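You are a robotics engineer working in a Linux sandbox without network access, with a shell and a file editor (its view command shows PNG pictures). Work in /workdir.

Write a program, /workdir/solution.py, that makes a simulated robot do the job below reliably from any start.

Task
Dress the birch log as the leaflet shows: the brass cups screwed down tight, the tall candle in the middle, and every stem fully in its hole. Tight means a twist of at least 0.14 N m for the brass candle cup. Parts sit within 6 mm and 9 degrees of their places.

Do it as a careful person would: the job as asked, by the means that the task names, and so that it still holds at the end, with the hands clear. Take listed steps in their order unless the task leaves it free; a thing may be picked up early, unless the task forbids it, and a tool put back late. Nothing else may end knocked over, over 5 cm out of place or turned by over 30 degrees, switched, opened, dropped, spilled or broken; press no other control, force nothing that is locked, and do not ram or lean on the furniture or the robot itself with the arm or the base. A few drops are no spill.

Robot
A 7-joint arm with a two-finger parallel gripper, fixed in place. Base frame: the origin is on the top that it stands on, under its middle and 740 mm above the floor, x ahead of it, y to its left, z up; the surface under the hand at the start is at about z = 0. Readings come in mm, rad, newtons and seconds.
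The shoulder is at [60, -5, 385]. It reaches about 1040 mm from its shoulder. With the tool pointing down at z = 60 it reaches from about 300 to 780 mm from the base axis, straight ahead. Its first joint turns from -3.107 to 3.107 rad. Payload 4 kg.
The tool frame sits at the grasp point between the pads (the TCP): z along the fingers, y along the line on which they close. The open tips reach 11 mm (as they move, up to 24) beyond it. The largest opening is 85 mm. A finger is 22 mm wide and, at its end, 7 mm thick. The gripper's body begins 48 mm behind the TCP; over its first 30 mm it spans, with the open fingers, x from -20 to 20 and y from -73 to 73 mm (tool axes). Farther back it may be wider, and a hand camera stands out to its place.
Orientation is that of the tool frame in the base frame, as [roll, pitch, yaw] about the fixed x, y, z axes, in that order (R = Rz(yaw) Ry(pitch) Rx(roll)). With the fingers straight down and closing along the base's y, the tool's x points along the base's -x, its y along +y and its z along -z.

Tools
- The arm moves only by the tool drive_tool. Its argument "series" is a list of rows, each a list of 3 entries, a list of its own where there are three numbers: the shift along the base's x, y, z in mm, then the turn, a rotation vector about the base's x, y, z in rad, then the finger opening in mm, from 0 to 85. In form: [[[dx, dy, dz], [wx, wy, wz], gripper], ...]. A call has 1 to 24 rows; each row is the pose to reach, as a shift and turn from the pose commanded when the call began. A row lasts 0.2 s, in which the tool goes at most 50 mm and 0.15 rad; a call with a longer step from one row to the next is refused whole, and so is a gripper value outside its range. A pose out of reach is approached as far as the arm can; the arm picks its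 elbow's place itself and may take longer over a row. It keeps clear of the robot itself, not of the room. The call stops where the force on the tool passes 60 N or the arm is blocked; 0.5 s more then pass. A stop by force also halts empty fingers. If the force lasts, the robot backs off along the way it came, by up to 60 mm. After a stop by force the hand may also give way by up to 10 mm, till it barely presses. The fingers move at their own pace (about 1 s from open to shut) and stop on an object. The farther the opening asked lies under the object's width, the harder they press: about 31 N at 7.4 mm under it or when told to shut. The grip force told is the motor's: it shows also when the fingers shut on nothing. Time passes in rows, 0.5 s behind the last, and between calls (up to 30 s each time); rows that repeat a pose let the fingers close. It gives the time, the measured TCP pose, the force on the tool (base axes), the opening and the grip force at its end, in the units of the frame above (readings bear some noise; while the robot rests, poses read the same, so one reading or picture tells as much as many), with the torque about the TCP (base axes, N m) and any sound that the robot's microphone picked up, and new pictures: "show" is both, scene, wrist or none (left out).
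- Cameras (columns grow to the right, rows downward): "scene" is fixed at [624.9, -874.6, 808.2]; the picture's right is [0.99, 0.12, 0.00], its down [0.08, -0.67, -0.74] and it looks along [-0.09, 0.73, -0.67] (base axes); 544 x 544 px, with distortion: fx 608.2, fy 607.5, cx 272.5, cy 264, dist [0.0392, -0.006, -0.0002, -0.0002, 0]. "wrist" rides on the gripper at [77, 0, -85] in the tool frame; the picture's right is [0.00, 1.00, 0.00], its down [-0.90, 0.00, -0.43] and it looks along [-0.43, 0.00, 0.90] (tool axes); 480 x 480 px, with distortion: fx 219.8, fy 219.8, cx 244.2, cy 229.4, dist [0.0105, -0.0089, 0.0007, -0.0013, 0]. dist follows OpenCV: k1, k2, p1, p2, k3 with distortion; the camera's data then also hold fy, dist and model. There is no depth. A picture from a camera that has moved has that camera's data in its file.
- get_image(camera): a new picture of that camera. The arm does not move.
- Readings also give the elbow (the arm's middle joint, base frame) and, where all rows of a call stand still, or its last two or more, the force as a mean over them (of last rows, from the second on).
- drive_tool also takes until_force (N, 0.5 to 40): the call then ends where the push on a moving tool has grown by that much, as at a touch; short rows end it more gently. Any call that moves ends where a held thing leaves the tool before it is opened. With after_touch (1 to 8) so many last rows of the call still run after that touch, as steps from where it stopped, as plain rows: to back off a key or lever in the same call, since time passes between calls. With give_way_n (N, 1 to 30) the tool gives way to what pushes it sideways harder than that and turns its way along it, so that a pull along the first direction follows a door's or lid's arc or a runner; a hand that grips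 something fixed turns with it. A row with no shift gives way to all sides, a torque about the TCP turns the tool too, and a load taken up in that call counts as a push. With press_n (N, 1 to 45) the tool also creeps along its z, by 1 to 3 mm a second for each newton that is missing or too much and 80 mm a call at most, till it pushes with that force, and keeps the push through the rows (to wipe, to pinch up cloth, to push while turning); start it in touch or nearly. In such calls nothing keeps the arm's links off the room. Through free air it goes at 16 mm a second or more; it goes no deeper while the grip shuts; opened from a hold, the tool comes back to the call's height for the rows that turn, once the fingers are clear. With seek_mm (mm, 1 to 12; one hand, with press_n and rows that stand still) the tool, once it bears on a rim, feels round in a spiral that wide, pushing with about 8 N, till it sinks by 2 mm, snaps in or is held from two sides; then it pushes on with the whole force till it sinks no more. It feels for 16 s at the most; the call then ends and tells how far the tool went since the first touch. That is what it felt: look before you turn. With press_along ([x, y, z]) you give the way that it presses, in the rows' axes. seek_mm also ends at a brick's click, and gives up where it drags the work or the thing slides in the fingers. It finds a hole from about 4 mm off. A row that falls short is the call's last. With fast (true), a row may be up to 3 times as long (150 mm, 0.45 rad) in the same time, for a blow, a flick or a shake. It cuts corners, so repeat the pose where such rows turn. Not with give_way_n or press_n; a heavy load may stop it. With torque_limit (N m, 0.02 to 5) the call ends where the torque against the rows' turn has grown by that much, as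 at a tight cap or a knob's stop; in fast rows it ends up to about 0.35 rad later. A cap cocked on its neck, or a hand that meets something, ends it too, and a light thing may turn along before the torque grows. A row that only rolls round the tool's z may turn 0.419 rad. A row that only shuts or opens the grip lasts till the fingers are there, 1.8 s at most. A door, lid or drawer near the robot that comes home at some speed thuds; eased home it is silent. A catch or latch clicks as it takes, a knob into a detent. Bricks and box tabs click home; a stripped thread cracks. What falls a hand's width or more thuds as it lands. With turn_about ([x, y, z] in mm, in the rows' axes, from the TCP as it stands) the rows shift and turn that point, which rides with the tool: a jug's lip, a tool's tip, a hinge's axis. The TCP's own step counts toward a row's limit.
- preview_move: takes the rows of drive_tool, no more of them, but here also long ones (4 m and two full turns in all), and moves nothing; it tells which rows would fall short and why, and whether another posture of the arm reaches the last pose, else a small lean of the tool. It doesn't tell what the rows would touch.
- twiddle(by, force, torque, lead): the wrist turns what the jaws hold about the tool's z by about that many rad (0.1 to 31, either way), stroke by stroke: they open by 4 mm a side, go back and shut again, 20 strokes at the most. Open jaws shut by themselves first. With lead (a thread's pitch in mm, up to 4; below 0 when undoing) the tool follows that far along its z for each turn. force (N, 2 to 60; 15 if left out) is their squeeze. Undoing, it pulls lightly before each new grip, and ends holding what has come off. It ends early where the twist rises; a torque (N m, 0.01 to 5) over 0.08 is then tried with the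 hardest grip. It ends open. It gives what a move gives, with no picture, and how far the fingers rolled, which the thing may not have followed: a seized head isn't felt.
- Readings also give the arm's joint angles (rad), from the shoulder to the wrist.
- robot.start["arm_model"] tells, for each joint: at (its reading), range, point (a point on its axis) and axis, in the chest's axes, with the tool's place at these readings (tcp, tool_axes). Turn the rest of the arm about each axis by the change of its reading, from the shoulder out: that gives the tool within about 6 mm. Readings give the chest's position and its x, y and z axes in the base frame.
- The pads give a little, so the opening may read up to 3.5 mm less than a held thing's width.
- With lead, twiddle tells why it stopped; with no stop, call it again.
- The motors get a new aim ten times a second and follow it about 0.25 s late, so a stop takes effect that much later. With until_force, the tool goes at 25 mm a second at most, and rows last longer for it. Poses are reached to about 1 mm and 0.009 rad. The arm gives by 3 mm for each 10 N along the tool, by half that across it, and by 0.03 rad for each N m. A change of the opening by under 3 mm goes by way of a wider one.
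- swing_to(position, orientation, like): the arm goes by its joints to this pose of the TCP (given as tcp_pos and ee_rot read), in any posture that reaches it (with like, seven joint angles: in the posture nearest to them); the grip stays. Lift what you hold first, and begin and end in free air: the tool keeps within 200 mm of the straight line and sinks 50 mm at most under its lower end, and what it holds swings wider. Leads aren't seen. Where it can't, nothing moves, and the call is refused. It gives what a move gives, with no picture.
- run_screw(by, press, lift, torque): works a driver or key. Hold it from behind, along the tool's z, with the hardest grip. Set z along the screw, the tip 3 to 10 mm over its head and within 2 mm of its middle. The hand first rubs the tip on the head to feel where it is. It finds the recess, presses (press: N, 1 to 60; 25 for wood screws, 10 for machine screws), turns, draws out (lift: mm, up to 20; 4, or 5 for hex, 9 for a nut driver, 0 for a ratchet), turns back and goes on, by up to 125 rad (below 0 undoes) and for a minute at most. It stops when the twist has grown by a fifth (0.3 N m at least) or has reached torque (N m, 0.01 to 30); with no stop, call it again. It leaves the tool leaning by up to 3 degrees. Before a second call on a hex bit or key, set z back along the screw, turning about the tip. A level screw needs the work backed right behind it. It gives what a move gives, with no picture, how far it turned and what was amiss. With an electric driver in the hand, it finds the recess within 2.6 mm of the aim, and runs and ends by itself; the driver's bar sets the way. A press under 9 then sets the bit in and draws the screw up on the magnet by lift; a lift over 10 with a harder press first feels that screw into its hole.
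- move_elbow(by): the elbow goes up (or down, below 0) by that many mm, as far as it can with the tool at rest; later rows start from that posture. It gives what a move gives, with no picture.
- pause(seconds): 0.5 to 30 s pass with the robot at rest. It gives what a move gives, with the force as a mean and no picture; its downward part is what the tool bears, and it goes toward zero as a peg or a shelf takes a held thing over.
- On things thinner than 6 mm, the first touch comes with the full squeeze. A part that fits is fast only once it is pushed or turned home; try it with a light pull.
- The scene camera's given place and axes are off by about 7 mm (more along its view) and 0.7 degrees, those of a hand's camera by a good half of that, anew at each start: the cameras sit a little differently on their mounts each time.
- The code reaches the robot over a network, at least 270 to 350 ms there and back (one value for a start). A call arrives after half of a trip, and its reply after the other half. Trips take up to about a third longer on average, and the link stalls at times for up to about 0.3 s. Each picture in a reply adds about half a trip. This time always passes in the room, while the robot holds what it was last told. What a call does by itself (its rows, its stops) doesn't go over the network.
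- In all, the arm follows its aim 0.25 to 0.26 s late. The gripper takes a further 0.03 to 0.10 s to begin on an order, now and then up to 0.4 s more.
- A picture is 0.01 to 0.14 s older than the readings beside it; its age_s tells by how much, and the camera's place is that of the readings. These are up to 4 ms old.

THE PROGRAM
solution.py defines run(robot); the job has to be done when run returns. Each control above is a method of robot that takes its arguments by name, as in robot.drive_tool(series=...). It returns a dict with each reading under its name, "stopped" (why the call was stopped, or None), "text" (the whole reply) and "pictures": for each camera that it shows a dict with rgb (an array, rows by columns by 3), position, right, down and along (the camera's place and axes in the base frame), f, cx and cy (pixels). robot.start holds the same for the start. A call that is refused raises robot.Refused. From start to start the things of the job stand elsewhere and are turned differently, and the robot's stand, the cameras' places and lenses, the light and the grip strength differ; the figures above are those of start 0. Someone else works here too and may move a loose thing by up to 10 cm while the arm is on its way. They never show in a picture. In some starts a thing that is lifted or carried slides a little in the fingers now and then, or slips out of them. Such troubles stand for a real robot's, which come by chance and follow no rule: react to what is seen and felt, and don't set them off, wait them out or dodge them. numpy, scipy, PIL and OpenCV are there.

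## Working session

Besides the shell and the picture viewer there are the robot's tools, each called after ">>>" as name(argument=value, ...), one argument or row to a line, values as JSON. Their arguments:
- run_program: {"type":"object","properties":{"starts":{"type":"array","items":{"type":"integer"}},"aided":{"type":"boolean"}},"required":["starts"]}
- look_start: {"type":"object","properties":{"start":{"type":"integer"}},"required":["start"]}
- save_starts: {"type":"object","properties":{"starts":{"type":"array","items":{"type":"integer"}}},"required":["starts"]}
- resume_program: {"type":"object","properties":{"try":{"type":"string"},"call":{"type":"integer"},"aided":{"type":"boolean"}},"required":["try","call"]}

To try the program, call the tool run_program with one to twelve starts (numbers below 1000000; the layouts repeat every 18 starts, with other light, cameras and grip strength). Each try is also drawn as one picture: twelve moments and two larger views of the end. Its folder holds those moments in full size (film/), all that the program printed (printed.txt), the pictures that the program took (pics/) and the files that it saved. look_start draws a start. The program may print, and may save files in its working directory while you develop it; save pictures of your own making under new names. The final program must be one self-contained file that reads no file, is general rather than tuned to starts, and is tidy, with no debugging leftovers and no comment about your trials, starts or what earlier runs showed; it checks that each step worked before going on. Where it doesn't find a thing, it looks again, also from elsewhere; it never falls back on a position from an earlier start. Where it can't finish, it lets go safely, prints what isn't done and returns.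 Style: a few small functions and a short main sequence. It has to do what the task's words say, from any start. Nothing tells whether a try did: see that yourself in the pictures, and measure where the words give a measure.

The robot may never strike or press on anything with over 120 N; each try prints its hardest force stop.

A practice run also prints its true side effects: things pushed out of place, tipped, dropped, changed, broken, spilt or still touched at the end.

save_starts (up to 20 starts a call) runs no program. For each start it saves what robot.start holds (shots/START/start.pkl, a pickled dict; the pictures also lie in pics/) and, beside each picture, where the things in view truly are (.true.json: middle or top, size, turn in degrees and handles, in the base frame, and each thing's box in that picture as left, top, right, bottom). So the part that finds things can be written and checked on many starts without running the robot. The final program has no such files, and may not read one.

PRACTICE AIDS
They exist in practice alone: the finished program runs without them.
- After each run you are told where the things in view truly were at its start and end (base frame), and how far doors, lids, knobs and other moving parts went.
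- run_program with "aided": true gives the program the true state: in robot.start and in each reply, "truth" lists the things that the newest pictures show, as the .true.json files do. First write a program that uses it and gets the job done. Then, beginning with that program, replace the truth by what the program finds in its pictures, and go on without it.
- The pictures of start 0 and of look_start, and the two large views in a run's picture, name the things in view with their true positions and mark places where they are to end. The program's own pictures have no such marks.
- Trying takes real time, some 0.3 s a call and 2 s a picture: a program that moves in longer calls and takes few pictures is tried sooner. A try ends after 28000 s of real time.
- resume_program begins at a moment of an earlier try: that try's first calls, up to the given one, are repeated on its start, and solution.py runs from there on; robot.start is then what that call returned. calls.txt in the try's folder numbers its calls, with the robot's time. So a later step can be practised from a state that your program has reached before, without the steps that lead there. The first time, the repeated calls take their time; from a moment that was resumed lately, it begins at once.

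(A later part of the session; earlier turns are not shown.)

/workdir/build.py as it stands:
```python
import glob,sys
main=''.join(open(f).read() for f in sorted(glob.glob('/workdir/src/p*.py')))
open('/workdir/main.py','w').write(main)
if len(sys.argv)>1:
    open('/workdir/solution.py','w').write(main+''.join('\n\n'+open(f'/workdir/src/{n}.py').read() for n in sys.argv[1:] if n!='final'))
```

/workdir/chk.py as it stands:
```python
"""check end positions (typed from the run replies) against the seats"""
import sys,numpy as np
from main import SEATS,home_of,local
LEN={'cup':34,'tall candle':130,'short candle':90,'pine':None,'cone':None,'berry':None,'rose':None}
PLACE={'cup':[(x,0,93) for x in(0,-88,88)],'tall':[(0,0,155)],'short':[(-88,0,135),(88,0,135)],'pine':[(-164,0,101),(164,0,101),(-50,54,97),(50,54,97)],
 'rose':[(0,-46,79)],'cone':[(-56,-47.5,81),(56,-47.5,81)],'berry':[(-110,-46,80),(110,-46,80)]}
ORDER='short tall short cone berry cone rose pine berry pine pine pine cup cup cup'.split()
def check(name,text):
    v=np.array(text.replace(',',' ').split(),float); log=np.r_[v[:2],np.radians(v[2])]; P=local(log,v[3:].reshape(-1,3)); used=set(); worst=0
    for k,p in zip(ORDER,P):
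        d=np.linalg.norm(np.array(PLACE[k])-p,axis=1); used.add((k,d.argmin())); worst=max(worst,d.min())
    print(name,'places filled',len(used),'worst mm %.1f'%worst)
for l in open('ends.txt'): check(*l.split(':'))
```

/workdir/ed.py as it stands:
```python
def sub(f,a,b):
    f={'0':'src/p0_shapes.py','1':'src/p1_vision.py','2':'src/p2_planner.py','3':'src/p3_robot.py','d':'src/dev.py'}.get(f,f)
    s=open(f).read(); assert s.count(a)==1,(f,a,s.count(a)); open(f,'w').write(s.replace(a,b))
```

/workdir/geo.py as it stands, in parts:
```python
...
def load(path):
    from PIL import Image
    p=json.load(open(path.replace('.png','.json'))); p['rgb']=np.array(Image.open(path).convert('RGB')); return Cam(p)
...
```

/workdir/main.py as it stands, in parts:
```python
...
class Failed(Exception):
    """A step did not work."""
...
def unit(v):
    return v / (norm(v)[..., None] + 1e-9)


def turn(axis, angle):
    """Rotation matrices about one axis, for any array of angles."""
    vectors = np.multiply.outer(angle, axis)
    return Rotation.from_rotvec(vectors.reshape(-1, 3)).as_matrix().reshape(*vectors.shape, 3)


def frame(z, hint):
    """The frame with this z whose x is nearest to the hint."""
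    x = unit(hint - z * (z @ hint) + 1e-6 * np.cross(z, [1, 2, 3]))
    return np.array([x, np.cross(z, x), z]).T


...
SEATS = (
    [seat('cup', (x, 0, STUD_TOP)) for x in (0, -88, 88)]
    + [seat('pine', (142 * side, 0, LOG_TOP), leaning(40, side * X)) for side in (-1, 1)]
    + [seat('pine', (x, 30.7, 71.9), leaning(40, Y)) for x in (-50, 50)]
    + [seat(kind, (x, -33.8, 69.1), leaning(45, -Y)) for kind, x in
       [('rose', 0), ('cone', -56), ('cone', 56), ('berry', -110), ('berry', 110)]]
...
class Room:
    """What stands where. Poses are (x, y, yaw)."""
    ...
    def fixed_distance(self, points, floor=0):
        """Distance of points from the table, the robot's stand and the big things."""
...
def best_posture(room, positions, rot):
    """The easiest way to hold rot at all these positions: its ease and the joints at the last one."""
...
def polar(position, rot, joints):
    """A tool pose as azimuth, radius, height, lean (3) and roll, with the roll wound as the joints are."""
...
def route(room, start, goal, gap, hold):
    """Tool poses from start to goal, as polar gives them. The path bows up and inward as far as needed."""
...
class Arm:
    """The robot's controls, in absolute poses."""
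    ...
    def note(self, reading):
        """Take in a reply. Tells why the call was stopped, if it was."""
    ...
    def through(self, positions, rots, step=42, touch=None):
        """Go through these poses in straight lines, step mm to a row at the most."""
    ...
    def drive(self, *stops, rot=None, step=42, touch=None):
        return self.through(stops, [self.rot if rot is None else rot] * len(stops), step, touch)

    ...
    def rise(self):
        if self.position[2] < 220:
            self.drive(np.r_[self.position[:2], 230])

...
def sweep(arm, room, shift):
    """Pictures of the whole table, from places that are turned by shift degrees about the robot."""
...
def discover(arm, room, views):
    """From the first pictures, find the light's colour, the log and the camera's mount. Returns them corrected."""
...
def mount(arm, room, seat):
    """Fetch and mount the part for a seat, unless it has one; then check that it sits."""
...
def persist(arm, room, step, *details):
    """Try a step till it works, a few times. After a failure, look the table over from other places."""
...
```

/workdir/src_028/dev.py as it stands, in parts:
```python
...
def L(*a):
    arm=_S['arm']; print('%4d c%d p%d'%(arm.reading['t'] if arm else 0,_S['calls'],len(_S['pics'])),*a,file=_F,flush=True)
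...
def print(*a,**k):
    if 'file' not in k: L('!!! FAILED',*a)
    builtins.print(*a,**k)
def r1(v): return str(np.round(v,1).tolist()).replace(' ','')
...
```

>>> resume_program(
  try="029_start207",
  call=628,
  aided=true,
)

```text
start 207: the program ran to its end; ended at 1511 s after 3 calls; force stops 0; side effects: none; picture: runs/030_start207/film.png
truly, at the start (base frame, mm): birch log middle [425.0, 310.0, 43.0], turned 0.0 degrees; short candle middle [166.0, 285.0, 53.0], turned -24.0 degrees; tall candle middle [115.0, 308.0, 73.0], turned -24.0 degrees; short candle middle [216.0, 263.0, 53.0], turned -24.0 degrees; pine cone middle [356.0, 193.0, 22.0], turned 178.0 degrees; berry sprig middle [755.0, 220.0, 51.0], turned 0.0 degrees; pine cone middle [761.0, 12.0, 22.0], turned -32.0 degrees; white rose middle [503.0, 145.0, 15.0], turned 137.0 degrees; pine sprig middle [718.0, 138.0, 24.0], turned 105.0 degrees; berry sprig middle [586.0, 205.0, 13.0], turned -176.0 degrees; pine sprig middle [584.0, 425.0, 24.0], turned 48.0 degrees; pine sprig middle [882.0, 447.0, 23.0], turned 89.0 degrees; pine sprig middle [751.0, 498.0, 24.0], turned -104.0 degrees; brass candle cup middle [25.0, 292.0, 17.0], turned -124.0 degrees; brass candle cup middle [32.0, 433.0, 17.0], turned 25.0 degrees; brass candle cup middle [159.0, 545.0, 17.0], turned 101.0 degrees
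truly, at the end (base frame, mm): birch log middle [425.0, 310.0, 43.0], turned 0.0 degrees; short candle middle [166.0, 285.0, 53.0], turned -24.0 degrees; tall candle middle [115.0, 308.0, 73.0], turned -24.0 degrees; short candle middle [216.0, 263.0, 53.0], turned -24.0 degrees; pine cone middle [356.0, 193.0, 22.0], turned 178.0 degrees; berry sprig middle [755.0, 220.0, 51.0], turned 0.0 degrees; pine cone middle [761.0, 12.0, 22.0], turned -32.0 degrees; white rose middle [425.0, 265.0, 79.0], turned 9.0 degrees; pine sprig middle [375.0, 364.0, 97.0], turned -166.0 degrees; berry sprig middle [586.0, 205.0, 13.0], turned -176.0 degrees; pine sprig middle [589.0, 310.0, 101.0], turned 78.0 degrees; pine sprig middle [475.0, 365.0, 97.0], turned -10.0 degrees; pine sprig middle [261.0, 310.0, 101.0], turned -76.0 degrees; brass candle cup middle [337.0, 310.0, 93.0], turned -111.0 degrees; brass candle cup middle [425.0, 310.0, 93.0], turned -51.0 degrees; brass candle cup middle [513.0, 310.0, 93.0], turned 170.0 degrees
t: 1506.4
tcp_pos: [528.6, 173.8, 261.5]
ee_rot: [-3.135, -0.195, 1.272]
force: [1.2, 0.5, 0.2]
wrist_torque: [0.01, -0.02, 0.0]
finger_gap: 61.4
gripper_force: 0.0
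joint angles: [-0.258, 1.627, -2.234, 1.646, -1.545, -2.04, 3.058]
elbow: [462.8, -123.4, 366.2]
out of reach, approached as far as the arm can: row 2 (row 2: joint 6, 7 at its end (1 is at the shoulder); short by 4.0 mm and 0.0 rad)
joints allow a turn about the tool's z of: [6.109, 0.0]
chest position: [0.0, 0.1, 384.7]
chest axes: [[1.0, 0.0, 0.0], [0.0, 1.0, 0.0], [0.0, 0.0, 1.0]]
[-0.258, 1.627, -2.234, 1.646, -1.545, -2.04, 3.058] None ['stopped', 'text', 't', 'tcp_pos', 'ee_rot', 'force', 'wrist_torque', 'finger_gap', 'gripper_force', 'joint angles', 'elbow', 'out of reach, approached as far as the arm can', "joints allow a turn about the tool's z of", 'chest position', 'chest axes', 'truth', 'pictures', 'arm_model']
         ~~~~^~~~~~~~~~~
TypeError: can't multiply sequence by non-int of type 'NoneType'
```

```bash
cd /workdir; grep -n "class Room" -A95 src/p0_shapes.py; grep -n "def tool_pose" -A6 src/p*.py; grep -c move_elbow runs/02[89]*/calls.txt; grep move_elbow runs/029_start207/calls.txt | awk '{printf "%s ", $2}'
```

```text
218:class Room:
219-    """What stands where. Poses are (x, y, yaw)."""
220-
221-    def __init__(self):
222-        self.log = self.holder = self.rack = self.leaflet = self.table = self.table_half = None
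223-        self.loose = []     # parts that lie about
224-        self.done = []      # seats that have their part
225-        self.misses = []    # reaches by which the fingers did not get a part
226-
227-    def fixed_distance(self, points, floor=0):
228-        """Distance of points from the table, the robot's stand and the big things."""
229-        distances = [points[..., 2] - floor, box_distance(points, (-90, -130, 55), (120, 215, 100)),
230-                     post_distance(points, 0, 0, 105, 100), post_distance(points, 60, 0, 55, 440),
231-                     post_distance(points, -58, 168, 45, 2000)]
232-        if self.leaflet is None:
233-            return np.minimum.reduce(distances + [points[..., 2] - LEAFLET_TOP, 680 - norm(points[..., :2])])
234-        x, y, z = np.moveaxis(local(self.leaflet, points), -1, 0)
235-        face = z * np.sin(np.radians(LEAFLET_LEAN)) - (y + 5) * np.cos(np.radians(LEAFLET_LEAN))
236-        half = HOLDER_HALF
237-        distances += [self.table_half[1] - local(self.table, points)[..., 1],
238-                      np.maximum.reduce([abs(x) - LEAFLET_HALF, face, z - LEAFLET_TOP]),
239-                      log_distance(local(self.log, points)),
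240-                      box_distance(local(self.holder, points), (-half, -half, 0), (half, half, HOLDER_TOP))]
241-        if self.rack is not None:
242-            distances.append(box_distance(local(self.rack, points), (-78, -23, 0), (78, 23, 28)))
243-        return np.minimum.reduce(distances)
244-
245-    def table_margin(self, points):
246-        return (self.table_half - abs(local(self.table, points)[..., :2])).min(-1)
247-
248-    def over_holder(self, point):
249-        return abs(local(self.holder, point)[:2]).max() < HOLDER_HALF
250-
251-    def foot_height(self, part):
252-        """How high an upright part stands: cups stand on things, stems and candles in their holes."""
253-        if part.kind == 'cup':
254-            over_log = (abs(local(self.log, part.middle)[:2]) < (LOG_HALF, FLAT_HALF)).all()
255-            return LOG_TOP if over_log else HOLDER_TOP * self.over_holder(part.middle)
256-        off_rack = self.rack is not None and norm(local(self.rack, part.tip)[:2]) > 105
257-        return 0 if 'candle' in part.kind and off_rack else SOCKET_FLOOR
258-
259-    def mounted(self, but=None):
260-        return [on_log(self.log, home_of(seat)) for seat in self.done if seat is not but]
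261-
262-    def distance(self, points, but=None, floor=0):
263-        """Distance of points from everything, but for one loose part or the part in one seat."""
264-        parts = [part for part in self.loose if part is not but] + self.mounted(but)
265-        return np.minimum(self.fixed_distance(points, floor), nearest(parts, points))
src/p1_vision.py:40:def tool_pose(reading):
src/p1_vision.py-41-    return np.array(reading['tcp_pos']), Rotation.from_euler('xyz', reading['ee_rot']).as_matrix()
src/p1_vision.py-42-
src/p1_vision.py-43-
src/p1_vision.py-44-class View:
src/p1_vision.py-45-    """A picture from the hand camera. mount is the camera's shift and turn from its given place."""
src/p1_vision.py-46-
runs/028_start200/calls.txt:0
runs/028_start201/calls.txt:2
runs/028_start202/calls.txt:4
runs/028_start203/calls.txt:2
runs/029_start204/calls.txt:1
runs/029_start205/calls.txt:1
runs/029_start206/calls.txt:2
runs/029_start207/calls.txt:43
795.6 1319.3 1367.8 1445.2 1448.8 1474.4 1487.3 1497.9 1515.8 1584.5 1609.5 1630.2 1699.8 1728.2 1746.0 1751.1 1818.0 1842.4 1861.4 1929.3 1955.3 2052.4 2077.8 2152.9 2263.6 2276.1 2301.7 2376.5 2495.1 2507.3 2533.3 2538.0 2610.8 2725.8 2738.8 2764.8 2839.7 2950.0 2962.4 2988.7 3064.2 3192.2 3204.6 
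```

```bash
cd /workdir && python3 - <<'EOF'
import pickle,glob,numpy as np
from main import *
for f in sorted(glob.glob('shots/*/start.pkl'),key=lambda s:int(s.split('/')[1]))[:18]:
    s=pickle.load(open(f,'rb')); print(f.split('/')[1],s['tcp_pos'],s['ee_rot'],s['joint angles'])
EOF
grep -h "elbow" runs/02[4-7]*/log.txt | head -30
```

```text
0 [524.0, 169.6, 273.9] [3.141, 0.0, -3.141] [-0.061, 0.663, -0.688, 1.524, 0.45, 1.117, 2.421]
1 [543.5, -3.1, 286.2] [-3.141, 0.0, 3.14] [-0.559, 0.724, -0.965, 1.539, 0.621, 1.21, 2.628]
2 [399.8, -368.4, 296.0] [3.141, 0.0, -3.142] [-0.784, 0.546, 0.072, 1.482, -0.042, 1.115, -2.278]
3 [448.2, 102.9, 377.4] [3.14, 0.0, -3.14] [-0.358, 0.367, -0.848, 1.639, 0.284, 1.265, 2.601]
4 [479.2, 256.2, 314.5] [3.141, 0.0, -3.141] [0.271, 0.552, -0.443, 1.473, 0.246, 1.173, 2.389]
5 [376.6, 302.2, 326.2] [3.142, 0.0, -3.141] [0.674, 0.386, -0.12, 1.649, 0.051, 1.11, 2.335]
6 [195.4, 453.0, 292.6] [3.14, 0.0, 3.14] [1.183, 0.497, -0.141, 1.588, 0.077, 1.059, 1.794]
7 [262.4, 377.4, 343.2] [-3.141, 0.0, 3.14] [1.023, 0.346, -0.073, 1.646, 0.026, 1.15, 2.039]
8 [520.1, 121.3, 316.7] [3.141, 0.0, -3.142] [-0.258, 0.625, -0.862, 1.515, 0.49, 1.229, 2.464]
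9 [499.4, 99.4, 361.3] [3.141, 0.001, 3.14] [-0.482, 0.691, -1.265, 1.511, 0.663, 1.424, 2.327]
10 [445.4, -310.8, 374.0] [-3.14, 0.0, -3.141] [-0.517, 0.471, 0.265, 1.356, -0.12, 1.33, -2.36]
11 [493.4, -228.0, 374.0] [-3.142, 0.0, 3.141] [-0.096, 0.497, 0.637, 1.386, -0.295, 1.354, -2.403]
12 [517.9, -164.3, 297.1] [-3.141, 0.0, -3.142] [0.112, 0.586, 0.738, 1.552, -0.417, 1.166, -2.431]
13 [480.6, 79.6, 357.8] [3.141, 0.0, 3.141] [-0.412, 0.471, -0.892, 1.599, 0.38, 1.257, 2.595]
14 [533.8, -245.1, 268.5] [3.141, 0.0, -3.142] [-0.209, 0.672, 0.471, 1.408, -0.316, 1.136, -2.416]
15 [516.1, 170.5, 275.6] [3.141, 0.0, 3.142] [-0.094, 0.667, -0.754, 1.546, 0.489, 1.124, 2.375]
16 [313.6, 336.2, 356.5] [-3.142, 0.0, 3.139] [0.859, 0.318, -0.084, 1.642, 0.028, 1.183, 2.192]
17 [358.6, -352.4, 267.7] [3.141, 0.0, -3.142] [-0.815, 0.499, 0.084, 1.67, -0.047, 0.974, -2.227]
1647 c755 p158     elbow 65 59.799999999999955
1252 c495 p118     elbow 143 141.10000000000002
1803 c813 p164     elbow 51 4.5
1037 c405 p96     elbow 81 80.79999999999995
1098 c433 p101     elbow 83 80.80000000000007
1319 c555 p116     elbow 74 68.20000000000005
1339 c563 p116     elbow 60 59.200000000000045
 774 c252 p63     elbow 76 69.09999999999991
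 878 c289 p76     elbow 64 61.200000000000045
1020 c365 p91     elbow 66 68.5
1123 c402 p104     elbow 51 51.19999999999993
1212 c451 p115     elbow 113 109.5
1449 c564 p146     elbow 121 117.0
2003 c871 p203     elbow 54 44.39999999999998
2902 c1298 p324     elbow 69 70.5
3001 c1337 p340     elbow 90 84.79999999999995
1347 c551 p136     elbow 154 146.79999999999995
1550 c639 p161     elbow 100 99.0
1966 c864 p202     elbow 138 133.5999999999999
2188 c992 p222     elbow 63 57.09999999999991
2390 c1069 p243     elbow 145 141.5
2494 c1122 p254     elbow 52 47.39999999999998
  95 c38 p15     elbow 51 46.799999999999955
 723 c239 p79     elbow 89 81.5
1141 c406 p152     elbow 250 250.00000000000006
1444 c570 p141     elbow 70 63.5
 336 c146 p54     elbow 83 75.79999999999995
 585 c258 p84     elbow 206 202.79999999999995
 714 c309 p103     elbow 124 113.5
 737 c317 p103     elbow 78 75.29999999999995
```

```bash
cd /workdir && python3 - <<'EOF'
import pickle,glob,numpy as np
from main import *
np.set_printoptions(precision=2,suppress=True,linewidth=150)
tot=0
for d in sorted(glob.glob('runs/02[0-7]*')):
    J=[]
    for f in sorted(glob.glob(d+'/p[0-9]*.pkl')):
        r=pickle.load(open(f,'rb'))['reading']; J.append(list(r['joint angles'])+[r['elbow'][2]])
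    if not J: continue
    J=np.array(J); neg=J[J[:,5]<0]; pos=J[J[:,5]>0]
    print(d,len(J),'q3max %.2f q5max+ %.2f elbowmin %.0f'%(abs(J[:,2]).max(),abs(pos[:,4]).max(),J[:,7].min()),'neg',len(neg), neg[abs(neg[:,4]).argmax()] if len(neg) else '')
EOF
cat > src/diag.py <<'EOF'
def _run(robot):
    arm, room = Arm(robot), Room()
    arm.gap=arm.reading['finger_gap']
    def show(m): builtins.print(m,r1(arm.position),np.round(arm.joints,2),arm.reading['elbow'],arm.reading['stopped'],arm.reading['t'])
    arm.drive(np.r_[arm.position[:2], 400]); show('up')
    for az,rad,z in ((0,450,400),(0,450,500),(0,550,450),(-30,450,400),(20,380,450),(-30,550,550)):
        position=turn(Z,np.radians(az))@[rad,0,z]; rot=frame(-Z,unit(position*[1,1,0]))
        joints=best_posture(room,[position],rot)[1]
        try:
            arm.note(robot.swing_to(position=position.tolist(),orientation=Rotation.from_matrix(rot).as_euler('xyz').tolist(),like=joints.tolist())); show('swung'); builtins.print(np.round(joints,2),arm.reading['text']); break
        except robot.Refused as e: builtins.print(az,rad,z,e)
EOF
python3 build.py dev diag
```

```text
runs/020_start29 16 q3max 1.23 q5max+ 0.74 elbowmin 761 neg 0 
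runs/020_start31 16 q3max 1.23 q5max+ 0.74 elbowmin 737 neg 0 
runs/020_start33 16 q3max 1.21 q5max+ 0.73 elbowmin 746 neg 0 
runs/020_start35 16 q3max 1.24 q5max+ 0.75 elbowmin 716 neg 0 
runs/021_start21 282 q3max 1.77 q5max+ 1.96 elbowmin 498 neg 0 
runs/021_start24 271 q3max 1.25 q5max+ 1.51 elbowmin 377 neg 0 
runs/021_start47 1002 q3max 2.20 q5max+ 3.06 elbowmin 448 neg 457 [ -1.6    0.11  -0.81   1.99  -3.06  -1.08  -3.06 804.6 ]
runs/021_start49 290 q3max 1.46 q5max+ 1.40 elbowmin 510 neg 8 [  2.     0.74   0.24   2.14   1.23  -0.11  -1.45 693.1 ]
runs/024_start105 273 q3max 1.23 q5max+ 1.28 elbowmin 464 neg 4 [ -1.63   0.67  -1.11   2.38  -1.1   -0.29   1.77 717.4 ]
runs/024_start109 254 q3max 1.22 q5max+ 2.20 elbowmin 466 neg 0 
runs/024_start112 245 q3max 1.24 q5max+ 1.70 elbowmin 469 neg 0 
runs/024_start116 359 q3max 1.53 q5max+ 1.64 elbowmin 498 neg 7 [  1.71   0.83  -0.28   2.15   1.11  -0.21  -0.14 670.7 ]
runs/024_start118 282 q3max 1.77 q5max+ 1.44 elbowmin 411 neg 3 [  1.46   0.73   0.21   2.23   0.79  -0.17  -0.85 696.8 ]
runs/024_start124 337 q3max 1.32 q5max+ 1.66 elbowmin 392 neg 2 [  0.62   0.7    0.37   2.11   1.05  -0.11   1.72 707.9 ]
runs/024_start135 202 q3max 1.44 q5max+ 0.98 elbowmin 553 neg 0 
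runs/024_start47 327 q3max 1.52 q5max+ 1.92 elbowmin 395 neg 15 [  1.2    0.74   0.38   2.3    0.92  -0.31  -0.95 693.2 ]
runs/025_start100 372 q3max 1.75 q5max+ 1.73 elbowmin 394 neg 0 
runs/025_start103 288 q3max 1.59 q5max+ 1.31 elbowmin 552 neg 0 
runs/025_start116 191 q3max 1.51 q5max+ 1.48 elbowmin 530 neg 0 
runs/025_start135 248 q3max 1.57 q5max+ 1.30 elbowmin 495 neg 0 
runs/026_start113 293 q3max 1.26 q5max+ 1.28 elbowmin 425 neg 6 [  1.49   0.74   0.27   2.24   0.88  -0.23  -0.92 691.9 ]
runs/026_start115 265 q3max 1.62 q5max+ 1.20 elbowmin 339 neg 1 [  0.7    1.19   0.66   1.62  -0.26  -0.06  -0.74 539.8 ]
runs/026_start116 286 q3max 1.32 q5max+ 1.65 elbowmin 429 neg 7 [ -0.01   0.4    0.22   2.33   0.93  -0.31  -0.71 771.2 ]
runs/026_start125 285 q3max 1.25 q5max+ 1.25 elbowmin 394 neg 3 [  0.97   0.72   0.08   2.2    0.99  -0.06  -0.99 699.6 ]
runs/027_start100 85 q3max 1.53 q5max+ 1.10 elbowmin 649 neg 0 
runs/027_start103 91 q3max 1.73 q5max+ 1.00 elbowmin 634 neg 0 
runs/027_start113 91 q3max 1.52 q5max+ 1.02 elbowmin 663 neg 0 
runs/027_start116 90 q3max 1.50 q5max+ 1.11 elbowmin 534 neg 0 
```

>>> resume_program(
  try="029_start207",
  call=628,
  aided=true,
)

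```text
start 207: the program ran to its end; ended at 1520 s after 2 calls; force stops 0; side effects: none; picture: runs/031_start207/film.png
truly, at the start (base frame, mm): birch log middle [425.0, 310.0, 43.0], turned 0.0 degrees; short candle middle [166.0, 285.0, 53.0], turned -24.0 degrees; tall candle middle [115.0, 308.0, 73.0], turned -24.0 degrees; short candle middle [216.0, 263.0, 53.0], turned -24.0 degrees; pine cone middle [356.0, 193.0, 22.0], turned 178.0 degrees; berry sprig middle [755.0, 220.0, 51.0], turned 0.0 degrees; pine cone middle [761.0, 12.0, 22.0], turned -32.0 degrees; white rose middle [503.0, 145.0, 15.0], turned 137.0 degrees; pine sprig middle [718.0, 138.0, 24.0], turned 105.0 degrees; berry sprig middle [586.0, 205.0, 13.0], turned -176.0 degrees; pine sprig middle [584.0, 425.0, 24.0], turned 48.0 degrees; pine sprig middle [882.0, 447.0, 23.0], turned 89.0 degrees; pine sprig middle [751.0, 498.0, 24.0], turned -104.0 degrees; brass candle cup middle [25.0, 292.0, 17.0], turned -124.0 degrees; brass candle cup middle [32.0, 433.0, 17.0], turned 25.0 degrees; brass candle cup middle [159.0, 545.0, 17.0], turned 101.0 degrees
truly, at the end (base frame, mm): birch log middle [425.0, 310.0, 43.0], turned 0.0 degrees; short candle middle [166.0, 285.0, 53.0], turned -24.0 degrees; tall candle middle [115.0, 308.0, 73.0], turned -24.0 degrees; short candle middle [216.0, 263.0, 53.0], turned -24.0 degrees; pine cone middle [356.0, 193.0, 22.0], turned 178.0 degrees; berry sprig middle [755.0, 220.0, 51.0], turned 0.0 degrees; pine cone middle [761.0, 12.0, 22.0], turned -32.0 degrees; white rose middle [425.0, 265.0, 79.0], turned 9.0 degrees; pine sprig middle [375.0, 364.0, 97.0], turned -166.0 degrees; berry sprig middle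 [586.0, 205.0, 13.0], turned -176.0 degrees; pine sprig middle [589.0, 310.0, 101.0], turned 78.0 degrees; pine sprig middle [475.0, 365.0, 97.0], turned -10.0 degrees; pine sprig middle [261.0, 310.0, 101.0], turned -76.0 degrees; brass candle cup middle [337.0, 310.0, 93.0], turned -111.0 degrees; brass candle cup middle [425.0, 310.0, 93.0], turned -51.0 degrees; brass candle cup middle [513.0, 310.0, 93.0], turned 170.0 degrees
up [524.8,175.7,353.6] [-0.25  1.42 -2.26  1.5  -1.7  -2.06  3.05] [459.6, -116.2, 453.0] None 1507.8
swung [450.7,0.4,400.1] [-0.02  0.21 -0.02  1.64 -0.    1.29  0.  ] [147.7, -7.5, 796.5] None 1520.2
[-0.    0.21 -0.    1.64  0.    1.29 -0.  ] t: 1520.2
tcp_pos: [450.7, 0.4, 400.1]
ee_rot: [-3.136, 0.0, 0.0]
force: [0.1, 1.5, 0.1]
wrist_torque: [0.0, 0.03, -0.01]
finger_gap: 61.4
gripper_force: 0.1
joint angles: [-0.024, 0.213, -0.021, 1.637, -0.002, 1.292, 0.003]
elbow: [147.7, -7.5, 796.5]
chest position: [0.0, 0.1, 384.7]
chest axes: [[1.0, 0.0, 0.0], [0.0, 1.0, 0.0], [0.0, 0.0, 1.0]]
```

```bash
cd /workdir && python3 - <<'EOF'
from ed import sub
sub('3','''    def travel(self, room, position, rot, joints):
        """Go to a pose in free air."""
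        self.rise()
        start, goal = polar(self.position, self.rot, self.joints), polar(position, rot, joints)
        positions, rots = route(room, start, goal, self.reading['finger_gap'], self.hold)
        self.through(positions[1:], rots[1:])
        sag =''','''    def fly(self, room, position, rot, joints):
        start, goal = polar(self.position, self.rot, self.joints), polar(position, rot, joints)
        positions, rots = route(room, start, goal, self.reading['finger_gap'], self.hold)
        self.through(positions[1:], rots[1:])

    def untwist(self, room):
        """Swing back into the plain posture, high up where there is most room."""
        places = turn(Z, np.radians([0, 20, -20, 40, 60])) @ [450, 0, 450]
        for place in places[np.argsort(-room.fixed_distance(places))]:
            rot = frame(-Z, unit(place * [1, 1, 0]))
            joints, angles = best_posture(room, [place], rot)[1], Rotation.from_matrix(rot).as_euler('xyz')
            with suppress(self.robot.Refused):
                self.fly(room, place, rot, joints)
            with suppress(self.robot.Refused):
                if self.note(self.robot.swing_to(position=place.tolist(), orientation=angles.tolist(),
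                                                 like=joints.tolist())):
                    raise Failed('the arm was stopped on its way')
                return

    def travel(self, room, position, rot, joints):
        """Go to a pose in free air, and arrive with the elbow up."""
        self.rise()
        for _ in range(2):
            if twisted(self.joints):
                self.untwist(room)
            self.fly(room, position, rot, joints)
            if not twisted(self.joints):
                break
        sag =''')
sub('2','''def arm_clearance(room, joints):''','''def twisted(joints):
    """Tells whether the elbow has rolled under or the wrist has turned over. Rows do not lead out of that."""
    return abs(joints[2]) > 2 or abs(joints[4]) > (2.6 if joints[5] > 0 else 1.5)


def arm_clearance(room, joints):''')
EOF
cat > src/diag.py <<'EOF'
def _show(arm,m): L(m,r1(arm.position),np.round(arm.joints,2),arm.reading['elbow'],arm.reading['stopped'])
_ut=Arm.untwist
def _untw(self,room):
    _show(self,'untwist from'); _ut(self,room); _show(self,'untwist to')
Arm.untwist=_untw
_fl=Arm.fly
def _fly(self,room,*a):
    try: _fl(self,room,*a)
    finally: _show(self,'  fly')
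Arm.fly=_fly
def _run(robot):
    arm, room = Arm(robot), Room()
    arm.gap=arm.reading['finger_gap']
    discover(arm,room,sweep(arm,room,0))
    room.done=SEATS[:8]
    persist(arm, room, calibrate)
    try: mount(arm,room,SEATS[8])
    except (Failed, robot.Refused) as e: print(e)
EOF
python3 build.py dev diag
```

```text
(no output)
```

>>> resume_program(
  try="029_start207",
  call=628,
  aided=true,
)

```text
start 207: the program ran to its end; ended at 1818 s after 167 calls; force stops 0; side effects: none; picture: runs/032_start207/film.png
truly, at the start (base frame, mm): birch log middle [425.0, 310.0, 43.0], turned 0.0 degrees; short candle middle [166.0, 285.0, 53.0], turned -24.0 degrees; tall candle middle [115.0, 308.0, 73.0], turned -24.0 degrees; short candle middle [216.0, 263.0, 53.0], turned -24.0 degrees; pine cone middle [356.0, 193.0, 22.0], turned 178.0 degrees; berry sprig middle [755.0, 220.0, 51.0], turned 0.0 degrees; pine cone middle [761.0, 12.0, 22.0], turned -32.0 degrees; white rose middle [503.0, 145.0, 15.0], turned 137.0 degrees; pine sprig middle [718.0, 138.0, 24.0], turned 105.0 degrees; berry sprig middle [586.0, 205.0, 13.0], turned -176.0 degrees; pine sprig middle [584.0, 425.0, 24.0], turned 48.0 degrees; pine sprig middle [882.0, 447.0, 23.0], turned 89.0 degrees; pine sprig middle [751.0, 498.0, 24.0], turned -104.0 degrees; brass candle cup middle [25.0, 292.0, 17.0], turned -124.0 degrees; brass candle cup middle [32.0, 433.0, 17.0], turned 25.0 degrees; brass candle cup middle [159.0, 545.0, 17.0], turned 101.0 degrees
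truly, at the end (base frame, mm): birch log middle [425.0, 310.0, 43.0], turned 0.0 degrees; short candle middle [166.0, 285.0, 53.0], turned -24.0 degrees; tall candle middle [115.0, 308.0, 73.0], turned -24.0 degrees; short candle middle [216.0, 263.0, 53.0], turned -24.0 degrees; pine cone middle [356.0, 193.0, 22.0], turned 178.0 degrees; berry sprig middle [755.0, 220.0, 51.0], turned 0.0 degrees; pine cone middle [369.0, 263.0, 81.0], turned 19.0 degrees; white rose middle [425.0, 265.0, 79.0], turned 9.0 degrees; pine sprig middle [375.0, 364.0, 97.0], turned -166.0 degrees; berry sprig middle [586.0, 205.0, 13.0], turned -176.0 degrees; pine sprig middle [589.0, 310.0, 101.0], turned 77.0 degrees; pine sprig middle [475.0, 365.0, 97.0], turned -11.0 degrees; pine sprig middle [261.0, 310.0, 101.0], turned -76.0 degrees; brass candle cup middle [337.0, 310.0, 93.0], turned -111.0 degrees; brass candle cup middle [425.0, 310.0, 93.0], turned -51.0 degrees; brass candle cup middle [513.0, 310.0, 93.0], turned 170.0 degrees
```

```bash
cd /workdir && (head -14 runs/032_start207/log.txt; echo ...; grep -v " fly " runs/032_start207/log.txt | tail -32) | cut -c1-220
```

```text
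1508 c1 p0 untwist from [528.6,173.9,261.3] [-0.26  1.63 -2.23  1.65 -1.54 -2.04  3.06] [462.8, -123.4, 366.2] None
1512 c2 p0   fly [449.6,-0.2,451.2] [-0.85  0.78 -1.8   1.48 -2.36 -1.78  2.32] [243.2, -229.0, 689.4] None
1527 c3 p0 untwist to [450.1,0.3,449.8] [-0.02  0.19 -0.02  1.51  0.    1.44  0.  ] [137.9, -8.1, 798.0] None
1530 c4 p0   fly [216.9,-260.3,345.9] [-0.61  0.06  0.45  2.01 -0.03  1.08  0.2 ] [81.3, -19.7, 808.5] None
1533 c6 p1   fly [328.0,-98.8,344.5] [-0.24  0.02  0.12  2.05  0.    1.07  0.05] [67.2, -8.2, 806.2] None
1536 c8 p2   fly [325.7,91.0,346.3] [ 0.11  0.01 -0.22  2.05  0.    1.07 -0.05] [62.9, -6.2, 805.0] None
1538 c10 p3   fly [222.5,258.3,344.7] [ 0.49  0.1  -0.55  1.98  0.06  1.08 -0.22] [97.9, 10.7, 805.6] None
1541 c12 p4   fly [46.0,336.3,344.0] [ 0.93  0.22 -0.81  1.9   0.18  1.1  -0.38] [119.9, 67.4, 795.0] None
1544 c14 p5   fly [-143.2,307.8,345.9] [ 1.29  0.46 -1.22  1.8   0.46  1.21 -0.64] [120.5, 174.4, 764.6] None
1547 c16 p6   fly [-40.4,469.3,343.4] [ 1.04  0.35 -1.01  1.95  0.74  0.65 -0.81] [139.4, 116.2, 781.9] None
1550 c18 p7   fly [160.6,439.9,347.2] [ 0.61  0.23 -0.93  2.03  0.6   0.58 -0.72] [139.8, 46.2, 792.6] None
1553 c20 p8   fly [332.4,334.2,342.8] [ 0.15  0.16 -0.87  2.09  0.44  0.51 -0.53] [122.2, -0.5, 798.9] None
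1555 c22 p9   fly [443.5,159.2,345.5] [-0.25  0.08 -0.7   2.13  0.2   0.48 -0.24] [89.9, -13.2, 803.7] None
1558 c24 p10   fly [467.1,-41.0,344.2] [-0.54  0.05 -0.45  2.15  0.06  0.48 -0.04] [73.0, -15.4, 804.7] None
...
1508 c1 p0 untwist from [528.6,173.9,261.3] [-0.26  1.63 -2.23  1.65 -1.54 -2.04  3.06] [462.8, -123.4, 366.2] None
1527 c3 p0 untwist to [450.1,0.3,449.8] [-0.02  0.19 -0.02  1.51  0.    1.44  0.  ] [137.9, -8.1, 798.0] None
1564 c29 p13 fit_log [-3.3,1.8] 1.4 q 0.06 n 1044
1564 c29 p13 fit_log [-4.9,3.1] -178.9 q 0.06 n 863
1564 c29 p13 fit_log [-3.4,1.7] 1.4 q 0.06 n 1029
1608 c56 p26 fit_log [-0.7,0.9] 0.2 q 0.56 n 1041
1608 c56 p26 survey sh0.91 be0.90 ta0.90 sh0.88 be0.75 co0.73 co0.51 table [642.5,405.0] [0.95 1.   1.03] n=7
1656 c65 p29 calibrate [0.7,2.2,-9.0,-0.0,-0.1,-0.2] log [-0.8,0.7] 0.1
1656 c65 p29 choose_grip cone [750.8,2.9,19.7] 1.0 mid[0.0,0.0,15.9] ang70 skew-0 gap61.6 lean35 
1662 c68 p29     elbow 70 65.29999999999995
1674 c75 p32 look_closely 0.67 e[-1.0,0.5,0.6] tilt108-4 yaw-5
1674 c75 p32 choose_grip cone [752.5,2.4,19.5] 1.1 mid[0.0,0.0,15.9] ang70 skew-0 gap61.6 lean33 
1686 c84 p35 aligned target e[-0.9,-0.4,0.3] tilt108-5 yaw-4
1764 c140 p35 clasp True asked 37.1 gap 37.7 F 2.4
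1772 c142 p35 take mid[0.4,0.0,16.4] ang70 skew-0
1776 c144 p36 fit_log [-0.6,-0.0] 0.3 q 0.66 n 182
1776 c144 p36 measure_hold 0.95 mid[1.1,0.6,16.8] ang70 skew-0 e[0.8,0.2,-0.4] tilt74-4 yaw+5
1782 c147 p37 fit_log [0.1,-0.6] 0.3 q 0.55 n 137
1782 c147 p37 measure_hold 0.90 mid[0.5,0.8,16.6] ang69 skew0 e[-0.4,0.7,-0.7] tilt48-4 yaw-18
1785 c148 p37 bring_to score 2.5 gap 50 lean 41 yz 0.45
1792 c151 p37 advance depth 9.1
1795 c153 p37     drive_tool stop: stopped in row 9: the force on the tool changed by as much as was aske F [-0.7, -0.5, 0.0] z 102.7 gap 37.7 []
1798 c154 p37     drive_tool stop: stopped in row 5: the force on the tool changed by as much as was aske F [0.2, -0.4, 0.1] z 102.1 gap 37.7 []
1799 c155 p37     drive_tool stop: stopped in row 5: the force on the tool changed by as much as was aske F [-0.2, -0.3, -0.2] z 101.0 gap 37.7 []
1801 c156 p37     drive_tool stop: stopped in row 3: the force on the tool changed by as much as was aske F [0.8, -0.1, -0.7] z 100.4 gap 37.7 []
1803 c156 p37 press_home 22.8 of 24.9
1817 c167 p40 fit_log [-0.6,0.0] 0.4 q 0.68 n 509
1817 c167 p40 seated cone seat8 fit out 1.2 like 0.85 TRUE up/side/out [-0.7,-0.3,0.5] tilt 47 ======
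1817 c167 p40 end
```

```bash
cd /workdir && python3 build.py final && python3 -c "import solution" && diff final_028.py solution.py; md5sum solution.py; cp solution.py final_033.py; rm -rf src_033; cp -r src src_033
cat >> ends.txt <<'EOF'
204: 372 258 -1, 461 257 135, 372 258 155, 284 259 135, 316 211 81, 482 211 80, 428 210 81, 372 212 79, 423 312 97, 262 213 80, 323 313 97, 208 259 101, 537 256 101, 460 257 93, 372 258 93, 284 259 93
205: 320 224 -6, 408 215 135, 321 225 155, 232 234 135, 371 171 81, 206 191 80, 259 184 81, 315 179 79, 376 272 97, 424 167 80, 484 206 101, 157 243 101, 277 284 97, 408 214 93, 233 234 93, 320 224 93
206: 275 310 0, 363 310 135, 275 310 155, 186 310 135, 219 263 81, 385 264 80, 331 263 81, 275 265 79, 110 310 101, 165 264 80, 324 364 97, 224 364 97, 439 310 101, 275 310 93, 363 310 93, 187 310 93
EOF
python3 chk.py
```

```text
752a753,757
> def twisted(joints):
>     """Tells whether the elbow has rolled under or the wrist has turned over. Rows do not lead out of that."""
>     return abs(joints[2]) > 2 or abs(joints[4]) > (2.6 if joints[5] > 0 else 1.5)
> 
> 
1079,1081c1084
<     def travel(self, room, position, rot, joints):
<         """Go to a pose in free air."""
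<         self.rise()
---
>     def fly(self, room, position, rot, joints):
1084a1088,1111
> 
>     def untwist(self, room):
>         """Swing back into the plain posture, high up where there is most room."""
>         places = turn(Z, np.radians([0, 20, -20, 40, 60])) @ [450, 0, 450]
>         for place in places[np.argsort(-room.fixed_distance(places))]:
>             rot = frame(-Z, unit(place * [1, 1, 0]))
>             joints, angles = best_posture(room, [place], rot)[1], Rotation.from_matrix(rot).as_euler('xyz')
>             with suppress(self.robot.Refused):
>                 self.fly(room, place, rot, joints)
>             with suppress(self.robot.Refused):
>                 if self.note(self.robot.swing_to(position=place.tolist(), orientation=angles.tolist(),
>                                                  like=joints.tolist())):
>                     raise Failed('the arm was stopped on its way')
>                 return
> 
>     def travel(self, room, position, rot, joints):
>         """Go to a pose in free air, and arrive with the elbow up."""
>         self.rise()
>         for _ in range(2):
>             if twisted(self.joints):
>                 self.untwist(room)
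>             self.fly(room, position, rot, joints)
>             if not twisted(self.joints):
>                 break
55b2224b9e0b96aeb9f38a044dad0d95  solution.py
200 places filled 15 worst mm 2.0
201 places filled 15 worst mm 1.0
202 places filled 15 worst mm 1.0
203 places filled 15 worst mm 0.7
204 places filled 15 worst mm 1.9
205 places filled 15 worst mm 1.9
206 places filled 15 worst mm 1.0
```

>>> run_program(
  starts=[225,208,209,210],
)

```text
start 225: the program ran to its end; ended at 2671 s after 1139 calls; force stops 0; side effects: log cone broken; picture: runs/033_start225/film.png
truly, at the start (base frame, mm): birch log middle [425.0, 310.0, 43.0], turned 0.0 degrees; short candle middle [166.0, 285.0, 53.0], turned -24.0 degrees; tall candle middle [115.0, 308.0, 73.0], turned -24.0 degrees; short candle middle [216.0, 263.0, 53.0], turned -24.0 degrees; pine cone middle [356.0, 193.0, 22.0], turned 178.0 degrees; berry sprig middle [755.0, 220.0, 51.0], turned 0.0 degrees; pine cone middle [761.0, 12.0, 22.0], turned -32.0 degrees; white rose middle [503.0, 145.0, 15.0], turned 137.0 degrees; pine sprig middle [719.0, 138.0, 24.0], turned 105.0 degrees; berry sprig middle [586.0, 204.0, 13.0], turned -176.0 degrees; pine sprig middle [584.0, 425.0, 24.0], turned 48.0 degrees; pine sprig middle [882.0, 447.0, 23.0], turned 89.0 degrees; pine sprig middle [751.0, 498.0, 24.0], turned -105.0 degrees; brass candle cup middle [25.0, 292.0, 17.0], turned -124.0 degrees; brass candle cup middle [32.0, 433.0, 17.0], turned 25.0 degrees; brass candle cup middle [159.0, 545.0, 17.0], turned 101.0 degrees
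truly, at the end (base frame, mm): birch log middle [424.0, 310.0, 43.0], turned 0.0 degrees; short candle middle [166.0, 285.0, 53.0], turned -24.0 degrees; tall candle middle [115.0, 308.0, 73.0], turned -24.0 degrees; short candle middle [216.0, 263.0, 53.0], turned -24.0 degrees; pine cone middle [369.0, 259.0, 84.0], turned 85.0 degrees; berry sprig middle [755.0, 220.0, 51.0], turned 0.0 degrees; pine cone middle [-5605.0, -10031.0, -60710.0], turned 16.0 degrees; white rose middle [424.0, 265.0, 79.0], turned 8.0 degrees; pine sprig middle [374.0, 364.0, 97.0], turned 170.0 degrees; berry sprig middle [586.0, 204.0, 13.0], turned -176.0 degrees; pine sprig middle [589.0, 310.0, 101.0], turned 76.0 degrees; pine sprig middle [475.0, 364.0, 97.0], turned -11.0 degrees; pine sprig middle [260.0, 310.0, 101.0], turned -77.0 degrees; brass candle cup middle [336.0, 310.0, 93.0], turned 108.0 degrees; brass candle cup middle [424.0, 310.0, 93.0], turned -44.0 degrees; brass candle cup middle [512.0, 310.0, 93.0], turned 170.0 degrees
1079 s: the pine slipped out of the fingers.
1084 s: the arm was stopped on its way.
1445 s: the cone slipped out of the fingers.
1849 s: the cone is not where it was.
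1970 s: the cone is not where it was.
2074 s: the cone is not where it was.
2167 s: the cone is not where it was.
2258 s: the cone is not where it was.
2345 s: the cone is not where it was.
2431 s: the cone is not where it was.
2517 s: the cone is not where it was.
2558 s: no loose cone is in sight.
2671 s: the cone is not where it was.
The job is not finished.
Not done: the cone at 56 mm from the middle of the log.
Not done: the berry at -110 mm from the middle of the log.
Not done: the berry at 110 mm from the middle of the log.
Not done: the tall candle at 0 mm from the middle of the log.
Not done: the short candle at -88 mm from the middle of the log.
Not done: the short candle at 88 mm from the middle of the log.

start 208: the program ran to its end; ended at 2633 s after 1254 calls; force stops 0; side effects: none; picture: runs/033_start208/film.png
truly, at the start (base frame, mm): birch log middle [442.0, -11.0, 43.0], turned -45.0 degrees; short candle middle [247.0, 171.0, 53.0], turned -60.0 degrees; tall candle middle [220.0, 218.0, 73.0], turned -60.0 degrees; short candle middle [274.0, 123.0, 53.0], turned -60.0 degrees; pine cone middle [410.0, -264.0, 22.0], turned 59.0 degrees; berry sprig middle [247.0, -98.0, 13.0], turned 98.0 degrees; pine cone middle [490.0, -353.0, 22.0], turned 110.0 degrees; white rose middle [586.0, -162.0, 51.0], turned -45.0 degrees; pine sprig middle [713.0, -46.0, 24.0], turned -58.0 degrees; berry sprig middle [768.0, -367.0, 13.0], turned -20.0 degrees; pine sprig middle [626.0, -26.0, 23.0], turned -179.0 degrees; pine sprig middle [751.0, -155.0, 30.0], turned 89.0 degrees; pine sprig middle [549.0, -466.0, 24.0], turned -171.0 degrees; brass candle cup middle [317.0, -165.0, 17.0], turned 35.0 degrees; brass candle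 cup middle [197.0, 349.0, 17.0], turned -118.0 degrees; brass candle cup middle [317.0, 270.0, 17.0], turned -34.0 degrees
truly, at the end (base frame, mm): birch log middle [445.0, -4.0, 43.0], turned -42.0 degrees; short candle middle [379.0, 56.0, 135.0], turned -99.0 degrees; tall candle middle [445.0, -3.0, 155.0], turned -110.0 degrees; short candle middle [510.0, -63.0, 135.0], turned -120.0 degrees; pine cone middle [454.0, -76.0, 81.0], turned -67.0 degrees; berry sprig middle [495.0, -111.0, 80.0], turned -73.0 degrees; pine cone middle [372.0, -1.0, 81.0], turned 4.0 degrees; white rose middle [414.0, -37.0, 79.0], turned 104.0 degrees; pine sprig middle [566.0, -115.0, 101.0], turned 7.0 degrees; berry sprig middle [333.0, 37.0, 80.0], turned -45.0 degrees; pine sprig middle [444.0, 70.0, 97.0], turned 144.0 degrees; pine sprig middle [518.0, 3.0, 97.0], turned 152.0 degrees; pine sprig middle [323.0, 107.0, 101.0], turned -120.0 degrees; brass candle cup middle [510.0, -63.0, 93.0], turned 164.0 degrees; brass candle cup middle [445.0, -4.0, 93.0], turned 123.0 degrees; brass candle cup middle [380.0, 56.0, 93.0], turned -15.0 degrees
305 s: the cup slipped out of the fingers.
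1184 s: the pine has slid in the fingers.
1418 s: the rose has slid in the fingers.
The log is dressed.

start 209: the program ran to its end; ended at 2405 s after 1168 calls; force stops 0; side effects: none; picture: runs/033_start209/film.png
truly, at the start (base frame, mm): birch log middle [326.0, -80.0, 43.0], turned 46.0 degrees; short candle middle [273.0, 188.0, 53.0], turned -16.0 degrees; tall candle middle [220.0, 203.0, 73.0], turned -16.0 degrees; short candle middle [326.0, 173.0, 53.0], turned -16.0 degrees; pine cone middle [487.0, -416.0, 22.0], turned -128.0 degrees; berry sprig middle [815.0, -96.0, 13.0], turned -144.0 degrees; pine cone middle [457.0, -252.0, 22.0], turned 50.0 degrees; white rose middle [617.0, -62.0, 15.0], turned -145.0 degrees; pine sprig middle [888.0, -217.0, 24.0], turned -19.0 degrees; berry sprig middle [635.0, -345.0, 55.0], turned 53.0 degrees; pine sprig middle [497.0, -165.0, 24.0], turned 36.0 degrees; pine sprig middle [806.0, -393.0, 24.0], turned -73.0 degrees; pine sprig middle [523.0, -81.0, 24.0], turned -131.0 degrees; brass candle cup middle [347.0, 75.0, 17.0], turned 62.0 degrees; brass candle cup middle [272.0, 340.0, 17.0], turned -29.0 degrees; brass candle cup middle [142.0, 246.0, 17.0], turned -23.0 degrees
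truly, at the end (base frame, mm): birch log middle [327.0, -79.0, 43.0], turned 46.0 degrees; short candle middle [387.0, -16.0, 135.0], turned -65.0 degrees; tall candle middle [327.0, -79.0, 155.0], turned -84.0 degrees; short candle middle [266.0, -143.0, 135.0], turned -85.0 degrees; pine cone middle [322.0, -152.0, 81.0], turned 64.0 degrees; berry sprig middle [284.0, -190.0, 80.0], turned 141.0 degrees; pine cone middle [399.0, -71.0, 81.0], turned 19.0 degrees; white rose middle [359.0, -110.0, 79.0], turned -158.0 degrees; pine sprig middle [322.0, -6.0, 97.0], turned -172.0 degrees; berry sprig middle [436.0, -31.0, 80.0], turned 131.0 degrees; pine sprig middle [213.0, -198.0, 101.0], turned -58.0 degrees; pine sprig middle [253.0, -78.0, 97.0], turned 7.0 degrees; pine sprig middle [440.0, 40.0, 101.0], turned 151.0 degrees; brass candle cup middle [266.0, -143.0, 93.0], turned -40.0 degrees; brass candle cup middle [327.0, -79.0, 93.0], turned 5.0 degrees; brass candle cup middle [387.0, -15.0, 93.0], turned 123.0 degrees
664 s: the pine is not where it was.
The log is dressed.

start 210: the program ran to its end; ended at 2641 s after 1278 calls; force stops 0; side effects: none; picture: runs/033_start210/film.png
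truly, at the start (base frame, mm): birch log middle [399.0, 252.0, 43.0], turned -2.0 degrees; short candle middle [54.0, 349.0, 53.0], turned -8.0 degrees; tall candle middle [-1.0, 356.0, 73.0], turned -8.0 degrees; short candle middle [108.0, 341.0, 53.0], turned -8.0 degrees; pine cone middle [657.0, 159.0, 54.0], turned 38.0 degrees; berry sprig middle [850.0, 249.0, 13.0], turned -154.0 degrees; pine cone middle [686.0, 443.0, 22.0], turned 45.0 degrees; white rose middle [457.0, 91.0, 15.0], turned -66.0 degrees; pine sprig middle [484.0, 370.0, 24.0], turned 177.0 degrees; berry sprig middle [527.0, 96.0, 13.0], turned 66.0 degrees; pine sprig middle [568.0, 378.0, 24.0], turned 150.0 degrees; pine sprig middle [819.0, 350.0, 31.0], turned 129.0 degrees; pine sprig middle [764.0, 15.0, 24.0], turned -39.0 degrees; brass candle cup middle [187.0, 317.0, 17.0], turned -97.0 degrees; brass candle cup middle [43.0, 269.0, 17.0], turned -81.0 degrees; brass candle cup middle [324.0, 128.0, 17.0], turned -132.0 degrees
truly, at the end (base frame, mm): birch log middle [399.0, 252.0, 43.0], turned -2.0 degrees; short candle middle [311.0, 255.0, 135.0], turned -96.0 degrees; tall candle middle [399.0, 253.0, 155.0], turned -106.0 degrees; short candle middle [487.0, 249.0, 135.0], turned -95.0 degrees; pine cone middle [342.0, 207.0, 81.0], turned 114.0 degrees; berry sprig middle [508.0, 203.0, 80.0], turned -19.0 degrees; pine cone middle [454.0, 203.0, 81.0], turned -98.0 degrees; white rose middle [398.0, 207.0, 79.0], turned -109.0 degrees; pine sprig middle [563.0, 247.0, 101.0], turned 89.0 degrees; berry sprig middle [288.0, 210.0, 80.0], turned 16.0 degrees; pine sprig middle [351.0, 308.0, 97.0], turned 176.0 degrees; pine sprig middle [451.0, 305.0, 97.0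], turned 164.0 degrees; pine sprig middle [235.0, 258.0, 101.0], turned -89.0 degrees; brass candle cup middle [399.0, 252.0, 93.0], turned -48.0 degrees; brass candle cup middle [487.0, 249.0, 93.0], turned 25.0 degrees; brass candle cup middle [311.0, 255.0, 93.0], turned 0.0 degrees
1913 s: the berry does not go into its place.
The log is dressed.
```

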